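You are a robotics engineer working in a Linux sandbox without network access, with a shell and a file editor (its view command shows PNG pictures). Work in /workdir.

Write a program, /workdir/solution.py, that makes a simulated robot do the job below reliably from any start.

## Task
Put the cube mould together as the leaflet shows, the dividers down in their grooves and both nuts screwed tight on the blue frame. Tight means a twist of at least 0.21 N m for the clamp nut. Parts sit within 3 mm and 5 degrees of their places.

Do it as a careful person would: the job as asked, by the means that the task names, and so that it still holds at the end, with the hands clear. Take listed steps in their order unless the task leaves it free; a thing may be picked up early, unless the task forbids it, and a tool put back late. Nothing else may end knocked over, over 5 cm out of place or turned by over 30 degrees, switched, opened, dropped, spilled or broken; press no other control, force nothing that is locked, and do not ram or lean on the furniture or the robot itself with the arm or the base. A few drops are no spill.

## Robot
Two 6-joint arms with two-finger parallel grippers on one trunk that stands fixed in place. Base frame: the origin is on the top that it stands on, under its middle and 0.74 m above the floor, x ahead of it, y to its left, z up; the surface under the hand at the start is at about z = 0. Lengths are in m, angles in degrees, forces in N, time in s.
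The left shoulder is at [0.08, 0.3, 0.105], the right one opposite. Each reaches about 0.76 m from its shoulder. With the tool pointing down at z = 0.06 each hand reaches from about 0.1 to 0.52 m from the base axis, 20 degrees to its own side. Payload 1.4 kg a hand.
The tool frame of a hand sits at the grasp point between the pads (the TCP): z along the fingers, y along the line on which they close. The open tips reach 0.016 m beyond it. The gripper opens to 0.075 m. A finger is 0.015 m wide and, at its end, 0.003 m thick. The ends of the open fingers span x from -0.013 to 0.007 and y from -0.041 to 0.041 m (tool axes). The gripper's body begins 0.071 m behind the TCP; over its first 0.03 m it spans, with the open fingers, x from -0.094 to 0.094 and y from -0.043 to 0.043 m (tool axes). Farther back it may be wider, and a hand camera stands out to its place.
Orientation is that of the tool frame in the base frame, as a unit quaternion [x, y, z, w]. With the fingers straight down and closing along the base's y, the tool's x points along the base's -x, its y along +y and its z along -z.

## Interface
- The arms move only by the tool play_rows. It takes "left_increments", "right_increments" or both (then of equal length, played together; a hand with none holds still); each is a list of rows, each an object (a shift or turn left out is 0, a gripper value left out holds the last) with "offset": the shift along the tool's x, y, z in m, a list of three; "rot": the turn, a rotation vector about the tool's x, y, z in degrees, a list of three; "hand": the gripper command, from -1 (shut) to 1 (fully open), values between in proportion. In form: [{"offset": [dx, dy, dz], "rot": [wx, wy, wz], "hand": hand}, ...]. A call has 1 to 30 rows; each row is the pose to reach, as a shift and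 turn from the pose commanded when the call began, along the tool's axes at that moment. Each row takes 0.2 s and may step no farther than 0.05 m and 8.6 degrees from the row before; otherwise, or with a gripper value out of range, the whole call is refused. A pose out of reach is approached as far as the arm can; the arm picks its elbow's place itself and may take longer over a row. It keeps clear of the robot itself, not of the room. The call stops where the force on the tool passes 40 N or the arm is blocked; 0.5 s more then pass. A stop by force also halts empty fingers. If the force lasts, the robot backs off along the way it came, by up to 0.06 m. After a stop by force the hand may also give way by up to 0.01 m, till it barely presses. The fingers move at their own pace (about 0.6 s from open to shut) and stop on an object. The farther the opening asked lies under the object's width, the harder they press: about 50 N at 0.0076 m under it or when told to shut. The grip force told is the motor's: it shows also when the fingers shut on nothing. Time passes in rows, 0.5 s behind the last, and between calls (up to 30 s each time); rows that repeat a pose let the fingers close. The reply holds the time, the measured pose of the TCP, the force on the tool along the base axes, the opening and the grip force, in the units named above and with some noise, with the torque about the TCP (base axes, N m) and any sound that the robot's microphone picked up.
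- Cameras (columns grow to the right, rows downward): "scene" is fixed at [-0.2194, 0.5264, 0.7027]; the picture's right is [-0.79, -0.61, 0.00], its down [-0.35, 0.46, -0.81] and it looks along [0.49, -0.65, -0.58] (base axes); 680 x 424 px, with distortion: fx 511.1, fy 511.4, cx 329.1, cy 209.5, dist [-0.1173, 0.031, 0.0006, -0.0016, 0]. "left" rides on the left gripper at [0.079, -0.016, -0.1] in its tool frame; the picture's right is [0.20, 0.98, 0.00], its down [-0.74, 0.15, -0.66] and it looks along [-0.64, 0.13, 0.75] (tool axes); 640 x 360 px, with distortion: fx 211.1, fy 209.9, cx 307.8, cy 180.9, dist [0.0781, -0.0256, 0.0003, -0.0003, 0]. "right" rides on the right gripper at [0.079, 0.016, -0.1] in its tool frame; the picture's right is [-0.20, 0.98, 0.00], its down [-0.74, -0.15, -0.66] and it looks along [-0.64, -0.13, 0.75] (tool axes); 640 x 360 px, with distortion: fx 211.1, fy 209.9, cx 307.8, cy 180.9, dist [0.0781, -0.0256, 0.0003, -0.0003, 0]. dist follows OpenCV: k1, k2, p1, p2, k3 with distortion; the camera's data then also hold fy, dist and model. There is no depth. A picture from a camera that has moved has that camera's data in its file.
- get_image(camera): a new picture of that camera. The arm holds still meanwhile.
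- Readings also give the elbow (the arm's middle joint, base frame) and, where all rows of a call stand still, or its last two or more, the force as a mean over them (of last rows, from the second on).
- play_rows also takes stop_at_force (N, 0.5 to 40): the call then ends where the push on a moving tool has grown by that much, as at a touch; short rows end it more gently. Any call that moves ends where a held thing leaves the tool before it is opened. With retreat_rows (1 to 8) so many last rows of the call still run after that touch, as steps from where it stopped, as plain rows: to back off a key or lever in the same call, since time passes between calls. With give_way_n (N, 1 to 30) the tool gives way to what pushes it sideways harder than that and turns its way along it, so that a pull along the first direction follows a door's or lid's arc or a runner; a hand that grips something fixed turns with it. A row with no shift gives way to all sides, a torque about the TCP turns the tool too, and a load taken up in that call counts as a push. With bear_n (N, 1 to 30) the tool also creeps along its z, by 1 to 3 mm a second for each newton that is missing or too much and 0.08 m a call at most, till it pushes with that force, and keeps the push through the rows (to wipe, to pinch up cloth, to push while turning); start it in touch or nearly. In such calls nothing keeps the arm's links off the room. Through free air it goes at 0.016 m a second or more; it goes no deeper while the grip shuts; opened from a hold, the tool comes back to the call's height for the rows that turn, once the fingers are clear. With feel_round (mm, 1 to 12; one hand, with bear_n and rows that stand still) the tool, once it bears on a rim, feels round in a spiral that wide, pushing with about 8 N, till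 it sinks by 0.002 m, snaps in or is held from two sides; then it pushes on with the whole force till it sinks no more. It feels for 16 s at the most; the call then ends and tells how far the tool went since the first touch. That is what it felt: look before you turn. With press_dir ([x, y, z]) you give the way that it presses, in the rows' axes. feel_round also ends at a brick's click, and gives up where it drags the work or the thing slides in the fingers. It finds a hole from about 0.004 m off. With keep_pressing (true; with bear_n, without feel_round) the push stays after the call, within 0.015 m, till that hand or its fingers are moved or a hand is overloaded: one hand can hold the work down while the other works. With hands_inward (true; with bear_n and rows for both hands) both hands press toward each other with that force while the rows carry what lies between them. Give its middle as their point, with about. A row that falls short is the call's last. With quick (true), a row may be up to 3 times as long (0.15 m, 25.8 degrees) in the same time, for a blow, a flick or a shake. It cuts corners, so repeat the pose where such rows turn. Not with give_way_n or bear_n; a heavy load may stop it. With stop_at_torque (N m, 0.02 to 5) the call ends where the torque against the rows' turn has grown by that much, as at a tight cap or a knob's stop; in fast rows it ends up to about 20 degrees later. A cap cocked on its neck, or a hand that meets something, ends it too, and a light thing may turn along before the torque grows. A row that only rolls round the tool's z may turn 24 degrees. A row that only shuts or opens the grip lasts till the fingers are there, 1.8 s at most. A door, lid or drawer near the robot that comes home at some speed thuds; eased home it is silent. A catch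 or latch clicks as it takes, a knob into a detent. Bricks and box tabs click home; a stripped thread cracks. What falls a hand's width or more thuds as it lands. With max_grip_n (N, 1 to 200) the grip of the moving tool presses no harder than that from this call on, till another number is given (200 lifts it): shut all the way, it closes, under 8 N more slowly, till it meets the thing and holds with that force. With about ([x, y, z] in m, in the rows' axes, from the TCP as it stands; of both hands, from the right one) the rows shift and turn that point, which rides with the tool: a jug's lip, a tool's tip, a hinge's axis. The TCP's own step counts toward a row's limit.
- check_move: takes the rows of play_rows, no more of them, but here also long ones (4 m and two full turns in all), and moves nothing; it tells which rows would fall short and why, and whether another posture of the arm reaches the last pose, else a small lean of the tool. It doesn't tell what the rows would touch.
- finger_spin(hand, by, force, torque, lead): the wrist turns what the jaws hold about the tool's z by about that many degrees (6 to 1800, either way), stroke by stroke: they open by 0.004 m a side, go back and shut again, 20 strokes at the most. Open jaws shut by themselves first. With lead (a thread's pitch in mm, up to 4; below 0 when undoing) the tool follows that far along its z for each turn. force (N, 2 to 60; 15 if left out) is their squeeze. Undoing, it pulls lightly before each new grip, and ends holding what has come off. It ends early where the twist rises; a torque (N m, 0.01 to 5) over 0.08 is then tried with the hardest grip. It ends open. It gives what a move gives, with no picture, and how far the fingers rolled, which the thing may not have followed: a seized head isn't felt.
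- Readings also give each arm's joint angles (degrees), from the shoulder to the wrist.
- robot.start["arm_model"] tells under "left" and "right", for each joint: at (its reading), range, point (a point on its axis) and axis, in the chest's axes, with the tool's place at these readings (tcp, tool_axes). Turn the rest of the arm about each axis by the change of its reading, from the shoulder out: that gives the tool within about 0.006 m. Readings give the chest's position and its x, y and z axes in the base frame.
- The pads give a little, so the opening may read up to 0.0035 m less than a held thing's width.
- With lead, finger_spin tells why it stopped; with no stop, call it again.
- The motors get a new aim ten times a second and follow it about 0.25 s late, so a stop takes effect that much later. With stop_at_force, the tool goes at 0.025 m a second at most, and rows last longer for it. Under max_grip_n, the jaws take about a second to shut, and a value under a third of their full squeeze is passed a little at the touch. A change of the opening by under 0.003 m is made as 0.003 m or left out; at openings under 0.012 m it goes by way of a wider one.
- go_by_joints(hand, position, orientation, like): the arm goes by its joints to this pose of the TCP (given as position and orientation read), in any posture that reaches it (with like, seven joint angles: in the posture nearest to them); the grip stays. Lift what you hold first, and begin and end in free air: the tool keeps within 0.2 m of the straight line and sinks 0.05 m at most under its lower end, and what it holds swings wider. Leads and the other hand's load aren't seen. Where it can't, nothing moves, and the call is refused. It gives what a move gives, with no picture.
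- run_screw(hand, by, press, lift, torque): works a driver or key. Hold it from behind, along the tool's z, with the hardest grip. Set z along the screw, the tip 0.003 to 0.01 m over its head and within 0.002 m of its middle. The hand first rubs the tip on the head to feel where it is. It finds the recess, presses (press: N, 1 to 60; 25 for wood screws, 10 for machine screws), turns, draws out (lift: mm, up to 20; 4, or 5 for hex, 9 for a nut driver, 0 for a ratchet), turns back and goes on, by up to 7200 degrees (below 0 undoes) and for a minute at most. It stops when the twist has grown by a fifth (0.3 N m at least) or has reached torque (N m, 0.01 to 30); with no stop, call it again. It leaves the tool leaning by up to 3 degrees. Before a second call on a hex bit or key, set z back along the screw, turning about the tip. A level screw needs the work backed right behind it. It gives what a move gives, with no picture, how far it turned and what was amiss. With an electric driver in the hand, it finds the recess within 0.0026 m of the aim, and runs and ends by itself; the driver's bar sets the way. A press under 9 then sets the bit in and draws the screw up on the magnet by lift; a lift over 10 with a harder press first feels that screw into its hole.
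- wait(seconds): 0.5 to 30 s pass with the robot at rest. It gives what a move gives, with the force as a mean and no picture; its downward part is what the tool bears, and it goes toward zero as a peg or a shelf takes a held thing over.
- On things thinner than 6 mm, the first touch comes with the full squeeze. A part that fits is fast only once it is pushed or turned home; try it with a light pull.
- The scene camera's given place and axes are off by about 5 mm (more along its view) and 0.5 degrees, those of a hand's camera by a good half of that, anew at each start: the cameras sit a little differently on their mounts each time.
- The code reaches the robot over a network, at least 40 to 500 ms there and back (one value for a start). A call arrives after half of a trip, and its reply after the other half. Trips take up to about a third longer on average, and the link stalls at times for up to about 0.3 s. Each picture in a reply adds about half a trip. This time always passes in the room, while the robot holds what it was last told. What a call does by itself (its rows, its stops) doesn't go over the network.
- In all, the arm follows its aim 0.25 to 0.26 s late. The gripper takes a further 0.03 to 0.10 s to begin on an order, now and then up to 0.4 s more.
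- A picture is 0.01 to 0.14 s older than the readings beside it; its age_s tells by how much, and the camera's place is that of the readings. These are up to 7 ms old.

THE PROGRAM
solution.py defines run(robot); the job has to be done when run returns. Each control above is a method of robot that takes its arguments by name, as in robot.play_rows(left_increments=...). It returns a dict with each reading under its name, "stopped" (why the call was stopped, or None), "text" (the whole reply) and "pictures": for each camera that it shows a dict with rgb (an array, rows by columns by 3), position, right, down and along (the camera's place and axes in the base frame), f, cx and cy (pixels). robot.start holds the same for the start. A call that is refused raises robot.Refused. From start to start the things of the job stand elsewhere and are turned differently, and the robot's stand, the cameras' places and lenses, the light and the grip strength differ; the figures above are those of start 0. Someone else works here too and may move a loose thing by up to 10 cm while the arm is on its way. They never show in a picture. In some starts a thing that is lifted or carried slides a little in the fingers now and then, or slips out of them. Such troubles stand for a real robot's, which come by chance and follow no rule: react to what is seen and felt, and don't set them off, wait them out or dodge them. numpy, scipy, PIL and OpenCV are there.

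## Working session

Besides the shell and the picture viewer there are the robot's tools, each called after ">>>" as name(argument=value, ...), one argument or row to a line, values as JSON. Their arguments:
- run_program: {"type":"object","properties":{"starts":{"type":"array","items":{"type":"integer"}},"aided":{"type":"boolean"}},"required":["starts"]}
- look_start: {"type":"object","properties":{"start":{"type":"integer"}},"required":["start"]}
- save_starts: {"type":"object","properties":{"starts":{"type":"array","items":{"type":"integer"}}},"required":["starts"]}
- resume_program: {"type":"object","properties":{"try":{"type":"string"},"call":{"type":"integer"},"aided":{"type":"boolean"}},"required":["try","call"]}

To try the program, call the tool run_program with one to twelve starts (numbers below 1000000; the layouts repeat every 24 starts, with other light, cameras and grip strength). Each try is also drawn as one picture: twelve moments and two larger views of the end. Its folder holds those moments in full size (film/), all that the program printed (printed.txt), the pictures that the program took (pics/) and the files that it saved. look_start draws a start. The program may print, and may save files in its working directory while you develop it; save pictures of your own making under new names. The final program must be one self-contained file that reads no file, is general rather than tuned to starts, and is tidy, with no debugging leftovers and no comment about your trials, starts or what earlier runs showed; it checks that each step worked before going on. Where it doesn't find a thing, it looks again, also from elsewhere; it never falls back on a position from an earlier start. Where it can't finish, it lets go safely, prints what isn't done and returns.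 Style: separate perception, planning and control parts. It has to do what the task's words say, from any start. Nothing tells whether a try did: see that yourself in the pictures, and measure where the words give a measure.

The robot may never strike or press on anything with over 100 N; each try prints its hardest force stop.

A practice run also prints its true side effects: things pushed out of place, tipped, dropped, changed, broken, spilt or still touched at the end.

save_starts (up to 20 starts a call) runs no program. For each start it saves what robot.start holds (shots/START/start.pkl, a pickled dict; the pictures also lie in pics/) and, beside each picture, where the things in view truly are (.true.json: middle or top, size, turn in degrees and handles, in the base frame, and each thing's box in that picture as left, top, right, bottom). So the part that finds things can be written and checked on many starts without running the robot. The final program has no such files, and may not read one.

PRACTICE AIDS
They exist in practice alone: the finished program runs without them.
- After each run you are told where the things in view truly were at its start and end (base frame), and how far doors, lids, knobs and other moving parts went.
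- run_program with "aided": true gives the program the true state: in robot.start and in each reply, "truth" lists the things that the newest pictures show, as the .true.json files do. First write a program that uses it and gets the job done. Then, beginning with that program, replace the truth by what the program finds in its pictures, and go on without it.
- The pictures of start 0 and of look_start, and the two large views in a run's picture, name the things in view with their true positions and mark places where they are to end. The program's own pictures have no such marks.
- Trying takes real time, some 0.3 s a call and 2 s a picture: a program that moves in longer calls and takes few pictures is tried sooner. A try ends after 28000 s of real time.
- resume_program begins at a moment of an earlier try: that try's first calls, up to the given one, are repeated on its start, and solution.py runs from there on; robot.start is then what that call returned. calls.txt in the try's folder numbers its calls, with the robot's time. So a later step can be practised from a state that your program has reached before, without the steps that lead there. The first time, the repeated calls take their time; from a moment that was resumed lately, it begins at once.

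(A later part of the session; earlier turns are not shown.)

```bash
cd /workdir; cat src/a_geometry.py src/f_arm.py
```

```text
"""Assembles the cube mould: two walls, four dividers, the filling frame and two clamp nuts.

The file has five parts: geometry, models (arm and things), perception, planning and control.
All lengths are in metres and all angles in radians. Poses are 4 x 4 matrices.
"""
import collections
import contextlib
import functools
import itertools

import cv2
import numpy as np
from scipy.optimize import linear_sum_assignment
from scipy.spatial import ConvexHull
from scipy.spatial.distance import cdist
from scipy.spatial.transform import Rotation

# ======================================================================================
# Geometry
# ======================================================================================

MM = 0.001
DEG = np.pi / 180
X, Y, Z = np.eye(3)
DOWN = np.diag([-1.0, 1.0, -1.0])


def turn(vector):
    """Rotation matrix of a rotation vector."""
    return cv2.Rodrigues(np.asarray(vector, float))[0]


def turn_of(matrix):
    """Rotation vector of a rotation matrix."""
    return cv2.Rodrigues(np.ascontiguousarray(matrix[:3, :3]))[0].ravel()


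def pose(rotation=None, position=(0.0, 0.0, 0.0)):
    result = np.eye(4)
    if rotation is not None:
        result[:3, :3] = rotation
    result[:3, 3] = position
    return result


def flat_pose(x, y, yaw, z=0.0):
    return pose(turn(Z * yaw), (x, y, z))


def inverse(frame):
    return pose(frame[:3, :3].T, -frame[:3, :3].T @ frame[:3, 3])


def apply(frame, points):
    return np.asarray(points) @ frame[:3, :3].T + frame[:3, 3]


def shifted(frame, shift):
    return pose(frame[:3, :3], frame[:3, 3] + shift)


def raised(frame, height):
    return shifted(frame, Z * height)


def hovering(tool, height):
    """The tool pose moved up as steeply as it can without moving along the line on which the fingers close."""
    return shifted(tool, height * unit(Z - tool[2, 1] * tool[:3, 1]))


def drawn_back(tool, distance):
    return shifted(tool, -distance * tool[:3, 2])


def spun(frame, angle):
    """The frame turned about the upright through its origin."""
    return pose(turn(Z * angle) @ frame[:3, :3], frame[:3, 3])


def nudge(error, pivot=(0.0, 0.0, 0.0)):
    """The motion that turns by error[3:] about the pivot and shifts by error[:3]."""
    rotation = turn(error[3:6])
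    return pose(rotation, error[:3] + pivot - rotation @ pivot)


def blend(start, end, share):
    """The pose that lies the given share of the straight way from start to end."""
    rotation = turn(share * turn_of(end[:3, :3] @ start[:3, :3].T)) @ start[:3, :3]
    return pose(rotation, start[:3, 3] + share * (end[:3, 3] - start[:3, 3]))


def separation(first, second):
    """Distance and angle between two poses."""
    return (np.linalg.norm(first[:3, 3] - second[:3, 3]),
            np.linalg.norm(turn_of(first[:3, :3].T @ second[:3, :3])))


def offset(frame, reference):
    """Shift and turn (six numbers, base axes) that take the reference to the frame."""
    return np.r_[frame[:3, 3] - reference[:3, 3], turn_of(frame[:3, :3] @ reference[:3, :3].T)]


def displaced(frame, change):
    """The frame moved by such an offset."""
    return pose(turn(change[3:]) @ frame[:3, :3], frame[:3, 3] + change[:3])


def yaw_of(frame):
    return np.arctan2(frame[1, 0], frame[0, 0])


def tilt_of(frame):
    return np.arccos(np.clip(abs(frame[2, 2]), 0, 1))


def unit(vectors):
    return vectors / np.maximum(np.linalg.norm(vectors, axis=-1, keepdims=True), 1e-12)


def twists(axes, origin):
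    """Twists (6 x 6) of shifts along and turns about three axes through a point."""
    result = np.zeros((6, 6))
    result[:3, :3] = result[3:, 3:] = axes
    result[:3, 3:] = np.cross(origin, axes.T).T
    return result


def rectangle(length, width, x=0.0, y=0.0):
    return np.array([(-1, -1), (1, -1), (1, 1), (-1, 1)]) * (length / 2, width / 2) + (x, y)


def circle(radius, x=0.0, y=0.0, corners=16):
    angles = np.arange(corners) * 2 * np.pi / corners
    return np.c_[np.cos(angles), np.sin(angles)] * radius * (1 + 3.3 / corners ** 2) + (x, y)


def prism(outline, bottom, top):
    return np.array([(x, y, z) for x, y in outline for z in (bottom, top)])


def balls(points, radius=0.0):
    """Rows of centre and radius."""
    return np.c_[points, np.full(len(points), radius)]


def moved_balls(frame, rows):
    return np.c_[apply(frame, rows[:, :3]), rows[:, 3]]


def ball_gap(first, second):
    return (cdist(first[:, :3], second[:, :3]) - first[:, 3:] - second[:, 3]).min()


def balls_hide(rows, points, eye):
    """Which points the balls hide from the eye."""
    sights, towards = unit(points - eye), rows[:, :3] - eye
    along = sights @ towards.T
    between = (along > 0) & (along < np.linalg.norm(points - eye, axis=1)[:, None])
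    return (between & ((towards ** 2).sum(1) - along ** 2 < rows[:, 3] ** 2)).any(1)


def surface_points(bodies, step):
    """The corners of convex bodies and points about a step apart on their faces."""
    points = []
    for body in bodies:
        for triangle in body[ConvexHull(body).simplices]:
            count = int(2 * np.linalg.norm(np.ptp(triangle, axis=0)) / step) + 1
            first, second = np.triu_indices(count + 1)
            points.append(np.c_[first, second - first, count - second] @ triangle / count)
    points = np.vstack(points)
    outer = np.argsort(-np.linalg.norm(points - points.mean(0), axis=1))
    _, first = np.unique((points[outer] / step).round(), axis=0, return_index=True)
    return np.vstack([*bodies, points[outer[first]]])


class Solids:
    """A set of convex bodies, each kept as its bounding planes."""

    def __init__(self, bodies):
        self.bodies = [np.asarray(body, float) for body in bodies]
        planes = [np.unique(ConvexHull(body).equations.round(7), axis=0) for body in self.bodies]
        most = max(len(faces) for faces in planes)
        self.planes = np.array([np.resize(faces, (most, 4)) for faces in planes])
        self.corners = np.vstack(self.bodies)
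        self.low, self.high = self.corners.min(0), self.corners.max(0)
        self.centre = (self.low + self.high) / 2
        self.radius = np.linalg.norm(self.high - self.centre)

    def distance(self, points):
        """A lower bound of each point's distance from the bodies, negative inside."""
        return (self.planes[..., :3] @ points.T + self.planes[..., 3:]).max(1).min(0)

    def clearance(self, rows, limit):
        """The least distance of some balls from the bodies, if it is under the limit."""
        rows = rows[np.maximum(self.low - rows[:, :3], rows[:, :3] - self.high).max(1) - rows[:, 3] < limit]
        return (self.distance(rows[:, :3]) - rows[:, 3]).min(initial=limit)

    def depth(self, rows):
        """How far some balls lie inside the bodies, at the least."""
        return -(self.distance(rows[:, :3]) + rows[:, 3]).max()

    def hide(self, points, eye, margin):
        """Which points the bodies, grown by the margin, hide from an eye outside of them."""
        start = self.planes[..., :3] @ points.T + self.planes[..., 3:] - margin
        end = (self.planes[..., :3] @ eye + self.planes[..., 3])[..., None] - margin
        slope = end - start
        crossing = -start / np.where(np.abs(slope) < 1e-12, 1e-12, slope)
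        enter = np.where(slope < 0, crossing, 0).max(1).clip(0, None)
        leave = np.where(slope >= 0, crossing, 1).min(1).clip(None, 1)
        return ((enter < leave) & (end.max(1) > 0)).any(0)


# ======================================================================================
# Control: one arm
# ======================================================================================

ROW_SHIFT, ROW_TURN, MOST_ROWS = 0.04, 8 * DEG, 30
SIDEWAYS = np.array([1, 1, 0, 0, 0, 1])
MOST_SAG = spread(15, 5)


class Trouble(Exception):
    """A step did not go as planned."""


class NoRoute(Trouble):
    """An arm has no free way to where it should go."""


class OutOfReach(Trouble):
    """An arm cannot take a posture that was planned."""


class Failure(Exception):
    """The job cannot be finished."""


class Arm:
    """Moves one arm. It keeps the pose last commanded (the aim), which has to lead the soft arm by its sag."""

    def __init__(self, robot, world, side):
        self.robot, self.world, self.side = robot, world, side
        self.skew, self.sag = np.zeros(6), np.zeros(6)
        self.note(robot.start)
        self.aim = self.measured

    def note(self, reply):
        self.measured = pose(Rotation.from_quat(reply[f"{self.side}_orientation"]).as_matrix(),
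                             reply[f"{self.side}_position"])
        self.force = np.array(reply[f"{self.side}_ft_force"])
        self.moment = np.array(reply[f"{self.side}_moment"])
        self.world.gaps[self.side] = reply[f"{self.side}_finger_gap"]
        self.world.note_joints(self.side, arm_joints(self.side, self.measured) + self.skew)

    @property
    def gap(self):
        return self.world.gaps[self.side]

    @property
    def joints(self):
        return self.world.joints[self.side]

    @property
    def tool(self):
        """Where the tool really is."""
        return self.world.pose(self.side)

    @property
    def load(self):
        return self.world.load(self.side)

    @property
    def load_gone(self):
        return self.load is not None and self.gap < self.load.pinch.width - 4 * MM

    def tool_for(self, frame):
        """The tool pose that has the thing in the hand at this pose."""
        return frame @ inverse(self.world.local_pose(self.load))

    def look(self):
        view = self.world.view(self.side, self.robot.get_image(camera=self.side)["pictures"][self.side])
        self.skew = view.joints - arm_joints(self.side, self.measured)
        return view

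    def play(self, aims, opening=None, **options):
        """Goes through the aims, one to a row, with rows in between where a step is too long."""
        aims = [aim for start, end in itertools.pairwise([self.aim] + aims) for aim in line(start, end, ROW_SHIFT)]
        grip = {} if opening is None else {"hand": float(np.clip(2 * opening / FULL_GAP - 1, -1, 1))}
        for first in range(0, len(aims), MOST_ROWS):
            batch = aims[first:first + MOST_ROWS]
            steps = [inverse(self.aim) @ aim for aim in batch]
            rows = [{"offset": step[:3, 3].tolist(), "rot": (turn_of(step) / DEG).tolist(), **grip} for step in steps]
            reply = self.robot.play_rows(**{f"{self.side}_increments": rows}, **options)
            self.note(reply)
            self.aim = batch[-1]
            if reply["stopped"]:
                self.aim = self.measured
                raise Trouble(f"the {self.side} arm was stopped: {reply['stopped']}")
            if "out of reach" in reply["text"]:
                self.aim, refused = self.measured, arm_joints(self.side, aims[-1])
                self.world.refused[self.side] += [joints for joints in (self.joints, refused) if joints is not None]
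                raise OutOfReach(f"the {self.side} arm fell short of its way")
            if self.load_gone:
                raise Trouble(f"the {self.load.shape.name} is no longer in the hand")

    def grip(self, opening, **options):
        self.play([self.aim] * 4, opening, **options)

    def aim_at(self, joints):
        """The aim for a posture; it leads by as much of the sag as stays within reach."""
        tool = arm_frames(self.side, np.clip(joints - self.skew, JOINT_LOW, JOINT_HIGH))[-1]
        aims = (displaced(tool, share * self.sag) for share in (1, 0.75, 0.5, 0.25))
        return next((aim for aim in aims if joint_room(arm_joints(self.side, aim)) > 0), tool)

    def aim_for(self, tool):
        """The aim that brings the tool really to this pose."""
        joints = self.world.joints_for(self.side, tool)
        if joint_room(joints) < 0.5 * DEG:
            raise OutOfReach(f"the {self.side} arm cannot reach there")
        return self.aim_at(joints)

    def follow(self, route, opening=None):
        """Goes through postures, straight in joint space, easing into each."""
        aims, start = [self.aim], self.joints
        for end in route:
            count = int(travel_length(start, end) / 0.004) + 2
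            fine = [self.aim_at(joints) for joints in np.linspace(start, end, count)]
            for index, (here, ahead) in enumerate(itertools.pairwise(fine)):
                shift, angle = separation(aims[-1], ahead)
                easing = min(1.0, (0.25 if end is route[-1] else 0.45) + 0.05 * (count - index))
                if shift > ROW_SHIFT * easing or angle > ROW_TURN * easing:
                    aims.append(here)
            aims.append(fine[-1])
            start = end
        self.play(aims[1:] + aims[-1:], opening)

    def travel(self, postures, opening=None):
        """Goes to the first of some postures to which there is a free route."""
        self.get_clear()
        space = Space(self.world, self.side, max(self.gap, opening or 0))
        postures = (joints for joints in postures if joint_room(joints) > 0 and space.clearance(joints) > -3 * MM)
        for joints in itertools.islice(postures, 4):
            route = space.route(self.joints, joints)
            if route:
                return self.follow(route, opening)
        raise NoRoute(f"the {self.side} arm has no free route")

    def rise(self, height):
        """Goes straight up, as far as it can."""
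        tools = [raised(self.tool, share * height) for share in np.arange(1, 0, -0.125)]
        with contextlib.suppress(OutOfReach):
            self.trace([tool for tool in tools if joint_room(self.world.joints_for(self.side, tool)) > DEG][:1])

    def get_clear(self):
        """Goes straight up until neither the hand nor its load is close to anything, if that helps."""
        space = Space(self.world, self.side, self.gap)
        for height in np.arange(0, 0.09, 0.01):
            joints = self.world.joints_for(self.side, raised(self.tool, height))
            if joint_room(joints) > DEG and space.clearance(joints) > 5 * MM:
                if height:
                    self.rise(height + 0.004)
                return

    def trace(self, tools, step=0.01, opening=None, **options):
        """Takes the tool straight through these true poses."""
        aims = [self.aim] + [self.aim_for(tool) for tool in tools]
        aims = [aim for start, end in itertools.pairwise(aims) for aim in line(start, end, step)]
        self.play(aims + (aims[-1:] or [self.aim]), opening, **options)

    def allow_for_miss(self, tool, gain=0.8):
        """Takes the tool's miss of this pose into the sag."""
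        self.sag = np.clip(self.sag + gain * offset(tool, self.tool), -MOST_SAG, MOST_SAG)

    def settle(self, tools, tolerance=1.2 * MM, tries=3, step=0.01):
        """Goes through poses in free air and corrects the aim until the tool is really at the last."""
        self.trace(tools, step)
        for _ in range(tries):
            shift, angle = separation(self.tool, tools[-1])
            if shift + 0.03 * angle < tolerance:
                break
            self.allow_for_miss(tools[-1])
            self.trace(tools[-1:])

    def relax(self):
        """Stops pushing or carrying: the aim goes to where the arm is."""
        self.sag = np.zeros(6)
        self.play(line(self.aim, self.measured, 0.006))


def line(start, end, step):
    """Poses along the straight way between two poses, without the first."""
    shift, angle = separation(start, end)
    count = int(max(shift / step, angle / min(ROW_TURN, step * 5))) + 1
    return [blend(start, end, (index + 1) / count) for index in range(count)]
```

```bash
cd /workdir; cat src/c_perception.py
```

```text
# ======================================================================================
# Perception: pictures
# ======================================================================================

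def wood_colour(rgb):
    """The colour of the lit table top in a picture, or None if too little of it shows."""
    pixels = rgb[::4, ::4].reshape(-1, 3).astype(float) + 1
    green, blue = pixels[:, 1] / pixels[:, 0], pixels[:, 2] / pixels[:, 0]
    warm = (green > 0.68) & (green < 0.97) & (blue > 0.38) & (blue < 0.8) & (blue < 0.86 * green) & (pixels[:, 0] > 60)
    if warm.mean() < 0.04:
        return None
    pixels = pixels[warm & (blue < np.percentile(blue[warm], 20) + 0.06)]
    return np.median(pixels[pixels[:, 0] >= np.percentile(pixels[:, 0], 40)], axis=0)


class View:
    """One picture with its lens; the colours are counted against the wood of the table."""

    def __init__(self, camera, picture, wood, gap):
        self.camera, self.gap = camera, gap
        self.told = pose(np.array([picture["right"], picture["down"], picture["along"]]).T, picture["position"])
        self.told[:3, :3] = Rotation.from_matrix(self.told[:3, :3]).as_matrix()
        self.focal = np.array([picture["f"], picture.get("fy", picture["f"])])
        self.centre = np.array([picture["cx"], picture["cy"]])
        self.lens = np.array(picture.get("dist", np.zeros(5)), float)
        self.colours = (picture["rgb"] / wood).astype(np.float32)
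        self.glare = picture["rgb"][..., 0] >= 245
        grey = cv2.cvtColor(picture["rgb"], cv2.COLOR_RGB2GRAY).astype(np.float32)
        self.softened = self.colours + ((cv2.GaussianBlur(grey, (0, 0), SOFT) - grey)[..., None] / wood).astype(np.float32)
        self.size = np.array(self.colours.shape[1::-1])
        self.widest = 1.15 * np.sum((self.size / 2 / self.focal) ** 2)
        self.tints = {}

    def tint(self, name):
        if name not in self.tints:
            self.tints[name] = cv2.GaussianBlur((self.softened if name == "brass" else self.colours) @ np.float32(TINTS[name]), (0, 0), 0.6)
        return self.tints[name]

    def project(self, points):
        """Pixels of points given in the camera's frame; far outside the picture if they are not in view."""
        depth = np.maximum(points[:, 2], 1e-3)
        x, y = points[:, 0] / depth, points[:, 1] / depth
        square = x * x + y * y
        capped = np.minimum(square, self.widest)
        k1, k2, p1, p2, k3 = self.lens
        gain = 1 + capped * (k1 + capped * (k2 + capped * k3))
        x, y = (x * gain + 2 * p1 * x * y + p2 * (capped + 2 * x * x),
                y * gain + 2 * p2 * x * y + p1 * (capped + 2 * y * y))
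        pixels = np.c_[x, y] * self.focal + self.centre
        pixels[(points[:, 2] < 0.01) | (square > self.widest)] = -1e4
        return pixels

    def rays(self, pixels):
        """The directions in the camera's frame in which these pixels look."""
        flat = cv2.undistortPoints(((pixels - self.centre) / self.focal)[:, None], np.eye(3), self.lens)
        return np.c_[flat[:, 0], np.ones(len(pixels))]

    def contains(self, pixels, border=3):
        return ((pixels > border) & (pixels < self.size - 1 - border)).all(1)

    def find_edges(self, tint, pixels, normals, reach):
        """Where within reach along each normal the tint falls off most steeply, and by how much."""
        steps = np.arange(-reach.max() - 1, reach.max() + 1.25, 0.5)
        line = pixels[:, None] + normals[:, None] * steps[:, None]
        across = normals[:, None, ::-1] * (0.8, -0.8)
        profile = sum(cv2.remap(self.tint(tint), (line + side * across).astype(np.float32), None, cv2.INTER_CUBIC,
                                borderMode=cv2.BORDER_REPLICATE) for side in (-1, 0, 1)) / 3
        fall = profile[:, :-2] - profile[:, 2:]
        before, here, after, steps = fall[:, :-2], fall[:, 1:-1], fall[:, 2:], steps[2:-2]
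        nearness = 1 - 0.6 * (steps / reach[:, None]) ** 2
        merit = np.where((here >= before) & (here >= after) & (nearness >= 0.4), here * nearness, 0)
        best = np.arange(len(pixels)), merit.argmax(1)
        bend = np.minimum(before[best] - 2 * here[best] + after[best], -1e-6)
        offsets = steps[best[1]] + np.clip(0.25 * (before[best] - after[best]) / bend, -0.5, 0.5)
        return offsets, np.where(merit[best] > 0, here[best], 0)


# ======================================================================================
# Perception: the estimate of the arms' errors and of the things' poses
# ======================================================================================

def spread(shift, angle):
    """Standard deviations of a pose from millimetres and degrees, each one number or three."""
    return np.r_[np.broadcast_to(shift, 3) * MM, np.broadcast_to(angle, 3) * DEG]


def resting(shift, angle):
    return spread((shift, shift, 0.15), (0.05, 0.05, angle))


ARM_ERRORS = {"foot": spread(5, (1, 1, 0.5)), "zero": np.array([1.5, 1.5, 1.5, 3, 3, 3]) * DEG,
              "play": np.array([0.2, 0.15, 0.15, 0.25, 0.25, 0.25]) * DEG, "mount": spread(2.5, 0.35)}
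EDGE_NOISE = 0.3
SWELL = 0.3
SOFT = 1.3
EDGE_STRENGTH = 0.035
SEARCH_STEPS = (35, 22, 12, 7, 4, 2.5, 2)


class Thing:
    """A thing whose pose is kept relative to what carries it: the table (None), a hand or another thing."""

    def __init__(self, shape):
        self.shape = shape
        self.parent, self.local, self.pivot = None, np.eye(4), np.zeros(3)
        self.lost, self.fallen, self.pinch = True, False, None

    @property
    def root(self):
        """The thing that this one sits in, or else itself."""
        return self.parent.root if isinstance(self.parent, Thing) else self


class Match:
    """The edges of one thing as found in one picture."""

    def __init__(self, thing, edges, normals, found, strength):
        self.thing, self.edges, self.normals, self.found, self.strength = thing, edges, normals, found, strength
        self.misses = np.full(len(edges), np.inf)

    @property
    def agreeing(self):
        return (np.abs(self.misses) < 0.8) & (self.strength > EDGE_STRENGTH)

    @property
    def share(self):
        return self.agreeing.mean() if len(self.edges) else 0.0


class World:
    """A Kalman filter over named blocks of errors: of the arms, the cameras and the things."""

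    def __init__(self):
        self.slots, self.error, self.covariance = {}, np.zeros(0), np.zeros((0, 0))
        self.listed, self.joints, self.gaps, self.wood = [], {}, {}, {}
        self.fingers = Thing(None)
        self.table, self.room, self.floor = None, None, 0.0
        self.parking, self.refused = {}, {side: [] for side in SIDES}
        self.reset(self.fingers, spread(1, 1))
        self.reset("scene", spread((5, 5, 9), 0.5))
        for side, (name, sigma) in itertools.product(SIDES, ARM_ERRORS.items()):
            self.reset((side, name), sigma)
        for camera in SIDES + ("scene",):
            self.reset((camera, "fringe"), np.full(len(TINTS), 0.25))

    def reset(self, block, sigma):
        if block not in self.slots:
            self.slots[block] = np.arange(len(sigma)) + len(self.error)
            self.error = np.pad(self.error, (0, len(sigma)))
            self.covariance = np.pad(self.covariance, (0, len(sigma)))
        self.fade(block, 0.0, sigma)

    def fade(self, block, keep, sigma):
        """Keeps that share of what is known of a block and adds new uncertainty."""
        slots = self.slots[block]
        self.error[slots] *= keep
        self.covariance[slots] *= np.reshape(keep, (-1, 1))
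        self.covariance[:, slots] *= keep
        self.covariance[slots, slots] += sigma ** 2

    def loosen(self, block, sigma):
        self.fade(block, 1.0, sigma)

    def value(self, block):
        return self.error[self.slots[block]]

    @property
    def things(self):
        """The things whose places are known."""
        return [thing for thing in self.listed if not thing.root.lost]

    def load(self, side):
        """The thing in a hand, or None."""
        return next((thing for thing in self.things if thing.parent == side), None)

    def family(self, thing):
        return [member for member in self.listed if member.root is thing]

    def add(self, shape):
        """Lists a thing that has yet to be found."""
        self.listed.append(Thing(shape))
        self.reset(self.listed[-1], spread(1, 1))
        return self.listed[-1]

    def put(self, thing, parent, local, sigma):
        """Notes anew where a thing is, relative to its parent."""
        thing.parent, thing.local, thing.lost = parent, local, False
        thing.pivot = np.zeros(3) if parent in SIDES else apply(local, thing.shape.solids.centre) * (1, 1, 0)
        thing.pivot[2] = 0 if parent in SIDES else apply(local, thing.shape.solids.corners)[:, 2].min()
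        self.reset(thing, sigma)
        return thing

    def snapshot(self):
        return self.error.copy(), self.covariance.copy(), [dict(vars(thing)) for thing in self.listed]

    def restore(self, snapshot):
        self.error, self.covariance = snapshot[0].copy(), snapshot[1].copy()
        for thing, state in zip(self.listed, snapshot[2]):
            vars(thing).update(state)

    def note_joints(self, side, joints):
        """The play of a joint is forgotten as the joint moves on."""
        travel = np.abs(joints - self.joints.get(side, joints))
        keep = np.exp(-np.minimum(travel / (4 * DEG), 0.25) - np.linalg.norm(travel) / (40 * DEG))
        self.fade((side, "play"), keep, ARM_ERRORS["play"] * np.sqrt(1 - keep ** 2))
        self.joints[side] = joints

    def view(self, camera, picture):
        wood = wood_colour(picture["rgb"])
        self.wood[camera] = self.wood.get(camera, np.array([180.0, 150.0, 105.0])) if wood is None else wood
        view = View(camera, picture, self.wood[camera], self.gaps.get(camera))
        if camera in SIDES:
            view.joints = arm_joints(camera, view.told @ inverse(MOUNT[camera]))
            self.note_joints(camera, view.joints)
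        return view

    def true_frames(self, side, joints):
        """Where the arm's joints and tool really are when the motors read these angles."""
        foot = nudge(self.value((side, "foot")), FOOT[side])
        angles = joints + self.value((side, "zero")) + self.value((side, "play"))
        return [foot @ frame for frame in arm_frames(side, angles)]

    def joints_for(self, side, tool):
        """The motor angles that really bring the tool to this pose, or None."""
        angles = arm_joints(side, inverse(nudge(self.value((side, "foot")), FOOT[side])) @ tool)
        return None if angles is None else angles - self.value((side, "zero")) - self.value((side, "play"))

    def pose(self, item):
        """The pose of a tool (by its side) or a thing."""
        return self.locate(item)[0]

    def local_pose(self, thing):
        return nudge(self.value(thing), thing.pivot) @ thing.local

    def locate(self, item):
        """The pose of a tool or a thing, and its twist per unit of each error."""
        if item is None:
            return np.eye(4), np.zeros((6, len(self.error)))
        if item in SIDES:
            slope = np.zeros((6, len(self.error)))
            *frames, tool = self.true_frames(item, self.joints[item])
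            axes = np.array([frame[:3, :3] @ axis for frame, axis in zip(frames, JOINT_AXES)])
            screws = np.c_[np.cross([frame[:3, 3] for frame in frames], axes), axes].T
            slope[:, self.slots[item, "zero"]] = slope[:, self.slots[item, "play"]] = screws
            slope[:, self.slots[item, "foot"]] = twists(np.eye(3), FOOT[item])
            return tool, slope
        parent, slope = self.locate(item.parent)
        slope[:, self.slots[item]] = twists(parent[:3, :3], apply(parent, item.pivot + self.value(item)[:3]))
        return parent @ self.local_pose(item), slope

    def doubt(self, thing, side):
        """The standard deviation of a thing's place as an arm has it, in the worst direction."""
        frame, slope = self.locate(thing)
        slope = slope - self.locate(side)[1]
        slope[:, self.slots[side, "play"]] = 0
        slope = slope[:3] + np.cross(slope[3:].T, frame[:3, 3]).T
        return np.sqrt(np.linalg.eigvalsh(slope @ self.covariance @ slope.T)[-1])

    def locate_camera(self, view):
        if view.camera in SIDES:
            tool, slope = self.locate(view.camera)
            block, told = (view.camera, "mount"), tool @ MOUNT[view.camera]
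        else:
            block, told, slope = "scene", view.told, np.zeros((6, len(self.error)))
        camera = told @ nudge(self.value(block))
        slope[:, self.slots[block]] = twists(camera[:3, :3], camera[:3, 3])
        return camera, slope

    def hidden(self, view, eye, points, ignored=(), margin=1.2 * MM):
        """Which points are hidden from the eye by the robot or by a known thing."""
        blockers = [(thing.shape.solids, self.pose(thing), margin) for thing in self.things if thing not in ignored]
        blockers += [(solids, np.eye(4), margin + 5 * MM) for solids in (TRUNK, *PEDESTALS.values())]
        hidden = np.zeros(len(points), bool)
        for side in SIDES:
            frames = self.true_frames(side, self.joints[side])
            rows = arm_balls(frames)
            if side == view.camera or self.load(side):
                blockers += [(FINGER, frames[-1] @ finger, margin + 0.6 * MM) for finger in finger_poses(self.gaps[side])]
                blockers += [(PALM, frames[-1], margin + 2 * MM)]
                rows = rows[:UPPER_ARM_BALLS] if side == view.camera else link_balls(frames)
            hidden |= balls_hide(rows + (0, 0, 0, margin + 6 * MM), points, eye[:3, 3])
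        sights = unit(points - eye[:3, 3])
        for solids, frame, margin in blockers:
            towards = apply(frame, solids.centre) - eye[:3, 3]
            near = (np.linalg.norm(np.cross(sights, towards), axis=1) < solids.radius + 2 * margin) & ~hidden
            if near.any():
                local = inverse(frame)
                hidden[near] = solids.hide(apply(local, points[near]), apply(local, eye[:3, 3]), margin)
        return hidden

    def visible_edges(self, view, thing):
        """The edge samples of a thing that should show in the picture, thinned to the picture's grain."""
        camera, frame = self.locate_camera(view)[0], self.pose(thing)
        edges, eye = thing.shape.edges, apply(inverse(frame), camera[:3, 3])
        sight = unit(eye - edges[:, :3])
        face, flank = (sight * edges[:, 6:9]).sum(1), (sight * edges[:, 9:12]).sum(1)
        edges = edges[np.choose(edges[:, 13].astype(int), [face * flank < 0, face > 0.12, True])]
        pixels = view.project(apply(inverse(camera) @ frame, edges[:, :3]))
        _, first = np.unique((pixels // 2) @ (1, 4096) + edges[:, 12] / 8, return_index=True)
        edges = edges[first[view.contains(pixels[first])]]
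        if thing is self.fingers:
            return edges
        edges = edges[~thing.shape.solids.hide(edges[:, :3], eye, -0.4 * MM)]
        in_front = edges[:, :3] + 3 * MM * unit(eye - edges[:, :3])
        return edges[~self.hidden(view, camera, apply(frame, in_front), [thing])]

    def linearise(self, view, thing, edges, normals=None):
        """Expected pixels of edge samples, their outward normals, and how they move with the errors."""
        (camera, camera_slope), (frame, thing_slope) = self.locate_camera(view), self.locate(thing)
        relative = inverse(camera) @ frame
        points = apply(relative, edges[:, :3])
        pixels = view.project(points)
        rates = np.stack([view.project(points + axis * 1e-5) - pixels for axis in np.eye(3)], axis=2) / 1e-5
        if normals is None:
            def seen(directions):
                return np.einsum("nij,nj->ni", rates, directions @ relative[:3, :3].T)
            normals = unit(seen(edges[:, 3:6]))[:, ::-1] * (1, -1)
            outward = edges[:, 9:12] + edges[:, 6:9] * (edges[:, 13:14] == OUTLINE)
            normals *= np.where((seen(outward) * normals).sum(1) < 0, -1, 1)[:, None]
        pull = np.einsum("ni,nij->nj", normals, rates) @ camera[:3, :3].T
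        slope = np.c_[pull, np.cross(apply(frame, edges[:, :3]), pull)] @ (thing_slope - camera_slope)
        fringe = self.slots[view.camera, "fringe"][edges[:, 12].astype(int)]
        slope[np.arange(len(edges)), fringe] = 1
        return pixels + normals * self.error[fringe, None], normals, slope

    def observe_fingers(self, view):
        """Finds out how the camera sits on its hand from the open fingers in its picture."""
        self.fingers.shape = fingers_shape(view.gap)
        self.observe(view, [self.put(self.fingers, view.camera, np.eye(4), spread(0.15, 0.1))])

    def match(self, view, thing, limit):
        edges = self.visible_edges(view, thing)
        pixels, normals, slope = self.linearise(view, thing, edges)
        reach = np.clip(3 * np.sqrt(((slope @ self.covariance) * slope).sum(1)) + 1, 2, limit)
        offsets, strength = np.zeros((2, len(edges)))
        for tint in np.unique(edges[:, 12]).astype(int):
            chosen = edges[:, 12] == tint
            offsets[chosen], strength[chosen] = view.find_edges(TINT_NAMES[tint], pixels[chosen], normals[chosen],
                                                                reach[chosen])
        return Match(thing, edges, normals, pixels + normals * offsets[:, None], strength)

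    def observe(self, view, things, widest=12):
        """Fits the things' edges to a picture, from coarse to fine, and updates the whole estimate."""
        prior, information = self.error.copy(), np.linalg.inv(self.covariance)
        for limit in [limit for limit in SEARCH_STEPS if limit <= widest]:
            matches = [self.match(view, thing, limit) for thing in things]
            for tolerance in (limit / 2, limit / 4, max(limit / 8, 0.4)):
                normal, gradient = information.copy(), information @ (prior - self.error)
                for match in matches:
                    pixels, _, slope = self.linearise(view, match.thing, match.edges, match.normals)
                    match.misses = ((match.found - pixels) * match.normals).sum(1)
                    weights = np.clip(match.strength / EDGE_STRENGTH - 0.7, 0, 2) / 2
                    weights *= (1 + (match.misses / tolerance / 1.5) ** 2) ** -2
                    weights /= (1 + weights.sum() / 80) * max(EDGE_NOISE, limit / 10) ** 2
                    common = weights / (weights.sum() + SWELL ** -2)
                    normal += slope.T @ ((slope - common @ slope) * weights[:, None])
                    gradient += slope.T @ ((match.misses - common @ match.misses) * weights)
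                self.error = self.error + np.linalg.solve(normal, gradient)
        self.covariance = np.linalg.inv(normal)
        self.covariance = (self.covariance + self.covariance.T) / 2
        return matches
```

```bash
cd /workdir; cat src/d_search.py src/d_tfallen.py
```

```text
# ======================================================================================
# Perception: finding things on the table
# ======================================================================================

CELL = 4 * MM
WOOD, DARK, LIGHT, BLUE, BRASS = 1, 2, 4, 8, 16
COLOURS = {BASE: DARK, FRAME: BLUE, HOLDER: DARK, WALL: LIGHT, NUT: DARK, DIVIDER: BRASS}
TABLE_X, TABLE_Y = np.arange(-0.24, 1.0, CELL), np.arange(-0.92, 0.88, CELL)
GOOD_SCORE = 0.45
TWO_WAYS = (WALL, BASE, HOLDER)
Fit = collections.namedtuple("Fit", "merit score share place snapshot")


def lattice(xs, ys):
    return np.stack(np.meshgrid(xs, ys, indexing="ij"), axis=-1).reshape(-1, 2)


def some(points, count):
    return points[np.random.default_rng(0).permutation(len(points))[:count]]


PATCHES = np.array([middle + lattice(*[np.linspace(-0.08, 0.08, 5)] * 2)
                    for middle in lattice(np.arange(0.06, 0.75, 0.11), np.arange(-0.66, 0.67, 0.11))
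                    if min(np.linalg.norm(middle - FOOT[side][:2]) for side in SIDES) < 0.68])


class Probes:
    """Points (x, y) at which certain colours should show.

    They lie at a height. Probes beside a thing face outward, and lie on the table where they face the eye.
    """

    def __init__(self, points, height, colours, outward=None):
        self.points, self.height, self.colours, self.outward = points, height, colours, outward


class Pattern:
    """How a thing on the table looks: probes on it, and probes on the bare table round it."""

    def __init__(self, yaws, on, around):
        self.yaws, self.parts = np.array(yaws) * DEG, (on, around)


@functools.cache
def standing_pattern(shape, load_colours):
    """The pattern of a thing that stands on the table, with things of these colours on it."""
    bodies = sorted(shape.solids.bodies, key=lambda body: -body[:, 2].max())
    corners = np.vstack(bodies)
    low, high = corners.min(0) - 0.014, corners.max(0) + 0.014
    points = lattice(np.arange(low[0], high[0], 2 * MM), np.arange(low[1], high[1], 2 * MM))
    (outside, tops, edge_tops, facing) = np.full(len(points), np.inf), *np.zeros((3, len(points)))
    for body in bodies:
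        sides = ConvexHull(body[:, :2]).equations
        distances = points @ sides[:, :2].T + sides[:, 2]
        distance, top = distances.max(1), round(body[:, 2].max(), 3)
        tops[(distance < max(-4.5 * MM, 0.6 * distance.min())) & (outside > 0)] = top
        nearer = distance < outside - 1e-6
        edge_tops[nearer] = top
        facing[nearer] = (np.arctan2(sides[:, 1], sides[:, 0]) / (45 * DEG)).round()[distances.argmax(1)][nearer] % 8
        outside = np.minimum(outside, distance)
    inner, ring = some(np.flatnonzero(tops), 60), some(np.flatnonzero((outside > 5 * MM) & (outside < 12 * MM)), 60)
    on = [Probes(points[inner[tops[inner] == top]], top, COLOURS[shape] | load_colours) for top in set(tops[inner])]
    around = [Probes(points[ring[(edge_tops[ring] == top) & (facing[ring] == way)]], top, WOOD | load_colours,
                     way * 45 * DEG) for top, way in set(zip(edge_tops[ring], facing[ring]))]
    return Pattern([0] if shape is NUT else range(0, 180, 3), on, around)


@functools.cache
def leaflet_pattern():
    def row(xs, up, colours):
        points = apply(BOARD, [(x, up, 0) for x in xs])
        return Probes(points[:, :2], points[0, 2], colours)
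    across, picture = np.linspace(-0.2, 0.2, 11), np.linspace(0.07, 0.185, 10)
    paper = [row(across, 0.01, LIGHT), row(across[[0, 1, 2, 3, 5, 6, 10]], 0.128, LIGHT), row(across[6:], 0.275, LIGHT)]
    ink = [row(picture, 0.042, DARK | BLUE), row(picture, 0.08, DARK | BLUE),
           row(np.linspace(-0.06, 0.03, 8), 0.07, DARK | BLUE), row(np.linspace(-0.175, -0.115, 5), 0.185, DARK)]
    return Pattern(range(0, 360, 3), paper + ink, [Probes(lattice(across, (-0.108, -0.118)), 0.0, WOOD)])


class Overview:
    """A picture laid out over the table, without the parts that the robot and the known things hide."""

    def __init__(self, world, view):
        self.view, self.eye, self.maps = view, world.locate_camera(view)[0], {}
        colours = cv2.GaussianBlur(view.colours, (0, 0), 0.6)
        light = colours.mean(2)
        cool = (colours[..., 2] - colours[..., 0]) / (light + 0.05)
        self.kinds = np.select([cool > 0.8, cool < -0.3, light < 0.36, cool < 0.18, light < 0.7],
                               [BLUE, BRASS, DARK, WOOD, DARK], LIGHT)
        self.grid = [(np.arange(size // 3) + 0.5) * size / (size // 3) - 0.5 for size in view.size]
        self.rays = view.rays(lattice(*self.grid)) @ self.eye[:3, :3].T
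        hidden = world.hidden(view, self.eye, self.spots(0.0), margin=3 * MM)
        self.clear = self.image(~hidden & (-unit(self.rays)[:, 2] > 0.25))

    def spots(self, height):
        """Where the rays of a grid of pixels meet a level plane."""
        return self.eye[:3, 3] + self.rays * (self.eye[2, 3] - height) / np.maximum(-self.rays[:, 2:], 0.05)

    def image(self, values):
        """An image from values on that grid."""
        return cv2.resize(np.float32(values).reshape(len(self.grid[0]), -1).T, tuple(self.view.size))

    def sample(self, image, cells, height=0.0):
        """What an image holds at these cells (rows, columns, x and y) of a level plane."""
        points = np.c_[cells.reshape(-1, 2), np.full(cells.size // 2, height)]
        pixels = self.view.project(apply(inverse(self.eye), points)).astype(np.float32)
        return cv2.remap(image, pixels.reshape(cells.shape), None, cv2.INTER_LINEAR)

    def shows(self, patches):
        """Which patches of the table show almost whole, and from near enough."""
        if not len(patches):
            return np.zeros(0, bool)
        near = np.linalg.norm(patches.mean(1) - self.eye[:2, 3], axis=1) < 0.0022 * self.view.focal[0]
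        return near & (self.sample(self.clear, patches).mean(1) > 0.85)

    def evidence(self, height, colours, outward=None):
        """A map of the table: 1 where these colours show, negative where others do, and 0 where nothing does."""
        key = height, colours, outward
        if key not in self.maps and outward is None:
            image = np.where(self.kinds & colours, 1, -1.5).astype(np.float32) * self.clear
            self.maps[key] = self.sample(image, lattice(TABLE_X, TABLE_Y).reshape(len(TABLE_X), -1, 2), height)
        elif key not in self.maps:
            x, y = np.cos(outward * DEG), np.sin(outward * DEG)
            beyond = (TABLE_X[:, None] - self.eye[0, 3]) * x + (TABLE_Y - self.eye[1, 3]) * y > 0
            self.maps[key] = np.where(beyond, self.evidence(height, colours), self.evidence(0.0, colours))
        return self.maps[key]

    def places(self, pattern, count=3):
        """The scores and the poses at which a pattern fits best."""
        border = int(max(np.hypot(*probes.points.T).max() for part in pattern.parts for probes in part) / CELL) + 2
        rows, columns = len(TABLE_X) - 2 * border, len(TABLE_Y) - 2 * border
        best, yaws = np.zeros((2, rows, columns), np.float32)
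        for yaw in pattern.yaws:
            score = np.ones_like(best)
            for part in pattern.parts:
                total = np.zeros_like(best)
                for probes in part:
                    outward = None if probes.outward is None else round((probes.outward + yaw) / DEG / 15) % 24 * 15
                    evidence = self.evidence(probes.height, probes.colours, outward)
                    for row, column in (probes.points @ turn(Z * yaw)[:2, :2].T / CELL).round().astype(int) + border:
                        total += evidence[row:row + rows, column:column + columns]
                score *= np.maximum(total, 0) / sum(len(probes.points) for probes in part)
            yaws[score > best] = yaw
            best = np.maximum(best, score)
        for _ in range(count):
            row, column = np.unravel_index(best.argmax(), best.shape)
            if best[row, column] < GOOD_SCORE ** 2:
                break
            yield (np.sqrt(best[row, column]),
                   flat_pose(TABLE_X[row + border], TABLE_Y[column + border], yaws[row, column]))
            best[max(row - 3, 0):row + 4, max(column - 3, 0):column + 4] = 0


def find_table(world, view):
    """The pose of the table's top: the rectangle that covers most of the wood in a picture, and little else."""
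    cells, step, half = lattice(TABLE_X[::2], TABLE_Y[::2]), 0.01, 1.4
    evidence = np.maximum(Overview(world, view).evidence(0.0, WOOD)[::2, ::2].ravel(), -0.5)
    size, fits = tuple(round(length / step) for length in TABLE_SIZE[::-1]), []
    for yaw in np.arange(-90, 90) * DEG:
        turned = cells @ turn(Z * yaw)[:2, :2]
        sums = np.histogram2d(*turned.T, round(2 * half / step), [(-half, half)] * 2, weights=evidence)[0]
        sums = cv2.boxFilter(sums, -1, size, normalize=False, borderType=cv2.BORDER_CONSTANT)
        x, y = np.array(np.unravel_index(sums.argmax(), sums.shape)) * step - half
        fits.append((sums.max(), flat_pose(0, 0, yaw) @ flat_pose(x, y, 0)))
    return max(fits, key=lambda fit: fit[0])[1]


def pattern_of(world, thing):
    if thing.shape is LEAFLET:
        return leaflet_pattern()
    return standing_pattern(thing.shape, sum({COLOURS[member.shape] for member in world.family(thing)[1:]}))


def agreement(matches):
    """The share of the expected edges that show; it counts for less where few are expected."""
    return sum(match.agreeing.sum() for match in matches) / max(15, sum(len(match.edges) for match in matches))


def refuted(matches):
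    """Whether a picture speaks against the poses of these things."""
    return sum(len(match.edges) for match in matches) >= 10 and agreement(matches) < 0.5


def well_seen(world, view, thing):
    """Whether a picture shows most of a thing, from near."""
    eye, points = world.locate_camera(view)[0], apply(world.pose(thing), some(thing.shape.edges[:, :3], 60))
    shown = view.contains(view.project(apply(inverse(eye), points))) & ~world.hidden(view, eye, points, world.family(thing))
    sight = eye[:3, 3] - points.mean(0)
    if thing.shape is LEAFLET:
        return shown.mean() > 0.7
    return shown.mean() > 0.85 and np.linalg.norm(sight) < 0.36 and unit(sight)[2] > 0.6


def spot(world, view, thing, guess=None):
    """Looks for a thing on the table in one picture, also near a guessed pose. Tells whether it was found."""
    thing.lost = True
    overview, before = Overview(world, view), world.snapshot()
    places = [(score, place, 0.0) for score, place in overview.places(pattern_of(world, thing))]
    if guess is not None:
        period = DEG if thing.shape is NUT else 2 * np.pi if thing.shape is LEAFLET else np.pi
        places = [(score, spun(place, period * round((yaw_of(guess) - yaw_of(place)) / period)), bonus)
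                  for score, place, bonus in places] + [(0.72, guess, 0.04)]

    def tried(score, place, bonus):
        world.restore(before)
        world.put(thing, None, place, resting(40, 0.1 if thing.shape is NUT else 15))
        pixel = np.linalg.norm(overview.eye[:3, 3] - place[:3, 3]) / view.focal[0]
        share = agreement(world.observe(view, world.family(thing), np.clip(0.014 / pixel, 7, 22)))
        return Fit(share + bonus + 0.1 * score, score, share, world.pose(thing), world.snapshot())
    ways = range(1 + (thing.shape in TWO_WAYS))
    fits = [tried(score, spun(place, np.pi * way), bonus - 0.02 * way) for score, place, bonus in places for way in ways]
    best = max(fits, default=None, key=lambda fit: fit.merit * (fit.score * fit.share > 0.3))
    if best and thing.shape is WALL and best.share < 0.85:
        fits += [tried(best.score, best.place @ flat_pose(shift, 0, np.pi * way), -0.01 - 0.02 * way)
                 for shift in (-0.012, -0.006, 0.006, 0.012) for way in ways]
    fits = [fit for fit in fits if fit.score * fit.share > 0.45]
    world.restore(max(fits, key=lambda fit: fit.merit).snapshot if fits else before)
    return not thing.lost


# ======================================================================================
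# Perception: the thing in a hand
# ======================================================================================

SLIDES = [spread((x, 0, z), (0, angle, 0)) for x in (0, -9, 9) for z in (0, 7) for angle in (0, -11, 11, -24, 24)]


def fit_load(world, view, thing, sigma):
    """Fits a thing in a hand to that hand's picture, and tells whether it shows there.

    The thing may have slid by about sigma, but this is only believed if the picture clearly calls for it.
    """
    before, slots = world.snapshot(), world.slots[thing]
    best, chosen = 0.6, None
    for slide in SLIDES:
        world.restore(before)
        world.error[slots] += slide
        world.loosen(thing, sigma)
        matches = world.observe(view, [thing], 22)
        if not slide.any() and not refuted(matches):
            change, block = world.error[slots] - before[0][slots], np.ix_(slots, slots)
            if change @ np.linalg.solve(world.covariance[block] + before[1][block], change) < 6:
                world.restore(before)
                world.loosen(thing, sigma / 10)
                world.observe(view, [thing], 22)
            return True
        if agreement(matches) > best:
            best, chosen = agreement(matches), world.snapshot()
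    world.restore(chosen or before)
    return chosen is not None
# ======================================================================================
# Perception: a thing that has fallen and may lie in any way
# ======================================================================================

LEVELS = (0.0, 0.009, 0.02, 0.035, 0.055, 0.09)
DIRECTIONS = unit(np.random.default_rng(0).normal(size=(400, 3)))
# Each round of the search: poses kept, steps, tries in a step, longest move, points on the thing, blur.
ROUNDS = ((120, 10, 6, 0.014, 100, 2.5), (30, 15, 10, 0.007, 250, 1.5), (8, 25, 16, 0.003, 700, 0.7))


@functools.cache
def skin(shape, count):
    """Points spread evenly over a thing, their normals as long as their areas, and the DIRECTIONS they show from."""
    hulls = [ConvexHull(body) for body in shape.solids.bodies]
    corners = np.vstack([hull.points[hull.simplices] for hull in hulls])
    areas = np.linalg.norm(np.cross(corners[:, 1] - corners[:, 0], corners[:, 2] - corners[:, 0]), axis=1) / 2
    marks = (np.arange(count) + 0.5) / count * areas.sum()
    faces = np.searchsorted(areas.cumsum(), marks)
    out, across = np.sqrt((areas.cumsum()[faces] - marks) / areas[faces]), np.arange(count) * 0.618034 % 1
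    points = np.einsum("ni,nij->nj", np.c_[1 - out, out * (1 - across), out * across], corners[faces])
    normals = np.vstack([hull.equations[:, :3] for hull in hulls])[faces]
    shown = np.array([~shape.solids.hide(points + normals * 0.1 * MM, direction, 0.0) for direction in DIRECTIONS])
    return points, normals * areas.sum() / count, shown


class Sight(Overview):
    """What one picture tells of a thing near a place.

    There are two images of signs, for the faces that mirror the ceiling and for the others. A sign is
    positive where such a face would explain what no known thing does, and negative where it cannot be.
    """

    def __init__(self, world, view, thing, place):
        super().__init__(world, view)
        self.shape = shape = thing.shape
        spots, light = self.spots(0.0), view.colours.mean(2)
        unlike = [thing] + [other for other in world.things if COLOURS.get(other.shape, COLOURS[shape]) != COLOURS[shape]]
        near = (world.table.distance(spots) < -0.015) & (np.hypot(*(spots - place).T[:2]) < 0.2 + shape.solids.radius)
        unexplained = self.image(near & ~world.hidden(view, self.eye, spots, unlike, 2.5 * MM))
        upper = lower = np.where(self.kinds & COLOURS[shape], unexplained, view.glare - 1.0)
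        if shape is WALL:
            lower = -1.0 * ((self.kinds == WOOD) & (light > 0.8))
        if shape is NUT:
            dark, shade = np.float32(self.kinds == DARK), np.log(light + 0.03)
            shade -= cv2.GaussianBlur(shade * dark, (0, 0), 5) / (cv2.GaussianBlur(dark, (0, 0), 5) + 1e-3)
            upper, lower = (upper + sign * np.clip(8 * shade, -2, 2) * dark * self.image(near) for sign in (1, -1))
        self.cover = self.image(np.max([np.where(world.hidden(view, self.eye, self.spots(level), [thing]), level, -0.01)
                                        for level in LEVELS], axis=0))
        signs = np.float32(np.dstack([upper, lower]))
        self.blurred = functools.cache(lambda blur: np.dstack([cv2.GaussianBlur(signs, (0, 0), blur), self.cover]))

    def support(self, frames, count, blur):
        """For each pose: the sum of the signs over the pixels that the thing would show in, and their number."""
        points, normals, shown = skin(self.shape, count)
        relative = inverse(self.eye) @ frames
        seen = points @ relative[:, :3, :3].swapaxes(1, 2) + relative[:, None, :3, 3]
        normals = normals @ relative[:, :3, :3].swapaxes(1, 2)
        pixels = self.view.project(seen.reshape(-1, 3)).reshape(len(frames), -1, 2).astype(np.float32)
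        upper, lower, cover = cv2.remap(self.blurred(blur), pixels, None, cv2.INTER_LINEAR,
                                        borderValue=(0, 0, 1)).transpose(2, 0, 1)
        up, slant = self.eye[2, :3], -np.einsum("fni,fni->fn", seen, normals)
        towards = -np.einsum("fi,fij->fj", seen.mean(1), relative[:, :3, :3])
        areas = np.maximum(slant, 0) / np.maximum(seen[..., 2], 0.05) ** 3 * self.view.focal.prod()
        areas *= shown[(towards @ DIRECTIONS.T).argmax(1)] & (seen @ up + self.eye[2, 3] > cover)
        skyward = seen @ up + 2 * slant * (normals @ up) / (normals[0, 0] @ normals[0, 0]) > 0
        if self.shape is NUT:
            skyward &= np.hypot(*points.T[:2]) > STUD_RADIUS
        return np.array([(areas * np.where(skyward, upper, lower)).sum(1), areas.sum(1)])

    def guesses(self, random, count):
        """Poses that put some point of the thing on a positive sign; half of them lie square to the table."""
        rows, columns = np.nonzero((self.blurred(2.5)[..., :2].max(2) > 0.4) & (self.cover < LEVELS[-2]))
        if not len(rows):
            return np.zeros((0, 4, 4))
        rays = self.view.rays(random.choice(np.c_[columns, rows], count)) @ self.eye[:3, :3].T
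        spots = self.eye[:3, 3] + rays * (0.07 * random.random((count, 1)) ** 2 - self.eye[2, 3]) / rays[:, 2:]
        tilts = Rotation.create_group("O")[random.integers(0, 24, count)]
        tilts = Rotation.from_rotvec(random.normal(0, 0.4, (count, 3)) * random.integers(0, 2, (count, 1))) * tilts
        frames = np.tile(np.eye(4), (count, 1, 1))
        frames[:, :3, :3] = (Rotation.from_rotvec(np.outer(random.uniform(-np.pi, np.pi, count), Z)) * tilts).as_matrix()
        frames[:, :3, 3] = spots - np.einsum("nij,nj->ni", frames[:, :3, :3], random.choice(skin(self.shape, 100)[0], count))
        return frames


def above_table(shape, frames):
    frames[:, 2, 3] -= np.minimum((frames[:, 2, :3] @ shape.solids.corners.T).min(1) + frames[:, 2, 3], 0)
    return frames


def jiggled(shape, frames, longest, random):
    """The poses, each moved a little along or about some of the thing's own axes."""
    moves = random.normal(size=(len(frames), 6)) * (random.random((len(frames), 6)) < 0.5)
    moves *= longest * random.uniform(0.1, 1, (len(frames), 1)) / 2
    half = shape.solids.high - shape.solids.centre
    steps = np.tile(np.eye(4), (len(frames), 1, 1))
    steps[:, :3, :3] = Rotation.from_rotvec(1.5 * moves[:, 3:] / np.sqrt(half @ half - half ** 2)).as_matrix()
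    steps[:, :3, 3] = moves[:, :3] + shape.solids.centre - steps[:, :3, :3] @ shape.solids.centre
    return above_table(shape, frames @ steps)


def squared(shape, frame):
    """The pose tilted so that its steepest axis is upright."""
    steepest = frame[:3, np.abs(frame[2, :3]).argmax()]
    tilt = Rotation.align_vectors(Z * np.sign(steepest[2]), steepest)[0].as_rotvec()
    return nudge(np.r_[0, 0, 0, tilt], apply(frame, shape.solids.centre)) @ frame


def rested(world, shape, frame):
    """The pose moved a little up or down till it just rests on something, and how far it then is from resting."""
    blockers = [(thing.shape.solids, inverse(world.pose(thing))) for thing in world.things]

    def misfit(height):
        rows = moved_balls(raised(frame, height), shape.balls)
        return abs(min(rows[:, 2].min(), *(solids.clearance(moved_balls(local, rows), FAR) for solids, local in blockers)))
    height = min(np.arange(-4, 4.1, 0.5) * MM, key=lambda height: misfit(height) + 0.3 * abs(height))
    return raised(frame, height), misfit(height) + 0.3 * abs(height)


def mean_sign(sights, frame):
    """How far the pictures speak for a pose (positive) or against it (negative)."""
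    signs, area = sum(sight.support(frame[None], *ROUNDS[-1][-2:])[:, 0] for sight in sights)
    return signs / max(area, 500)


def find_fallen(world, sights):
    """The pose that best explains the pictures, or None if none does so well. A square lie is the likelier."""
    shape, random = sights[0].shape, np.random.default_rng(0)
    frames = above_table(shape, np.vstack([np.eye(4)[None]] + [sight.guesses(random, 3000) for sight in sights]))
    for kept, steps, tries, longest, *detail in ROUNDS:
        def rate(poses):
            square = np.abs(poses[:, 2, :3]).max(1) > np.cos(0.5 * DEG)
            return sum(sight.support(poses, *detail)[0] for sight in sights) * (1 + square * (0.2 if shape is NUT else 0.02))
        frames = frames[np.argsort(-rate(frames))[:kept]]
        best = [frame @ flip for frame in frames[:kept // 4] for flip in shape.half_turns()]
        frames = above_table(shape, np.vstack([frames, best, [squared(shape, frame) for frame in best]]))
        for _ in range(steps):
            trials = jiggled(shape, np.repeat(frames, tries, axis=0), longest, random).reshape(-1, tries, 4, 4)
            trials[:, 0] = frames
            frames = trials[np.arange(len(frames)), rate(trials.reshape(-1, 4, 4)).reshape(-1, tries).argmax(1)]
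    rests, misfits = zip(*(rested(world, shape, frame) for frame in frames))
    best = np.argmax(rate(frames) * (1 - np.minimum(misfits, 0.006) / 0.04))
    return rests[best] if mean_sign(sights, frames[best]) > (0.85 if shape is NUT else 0.22) else None
```

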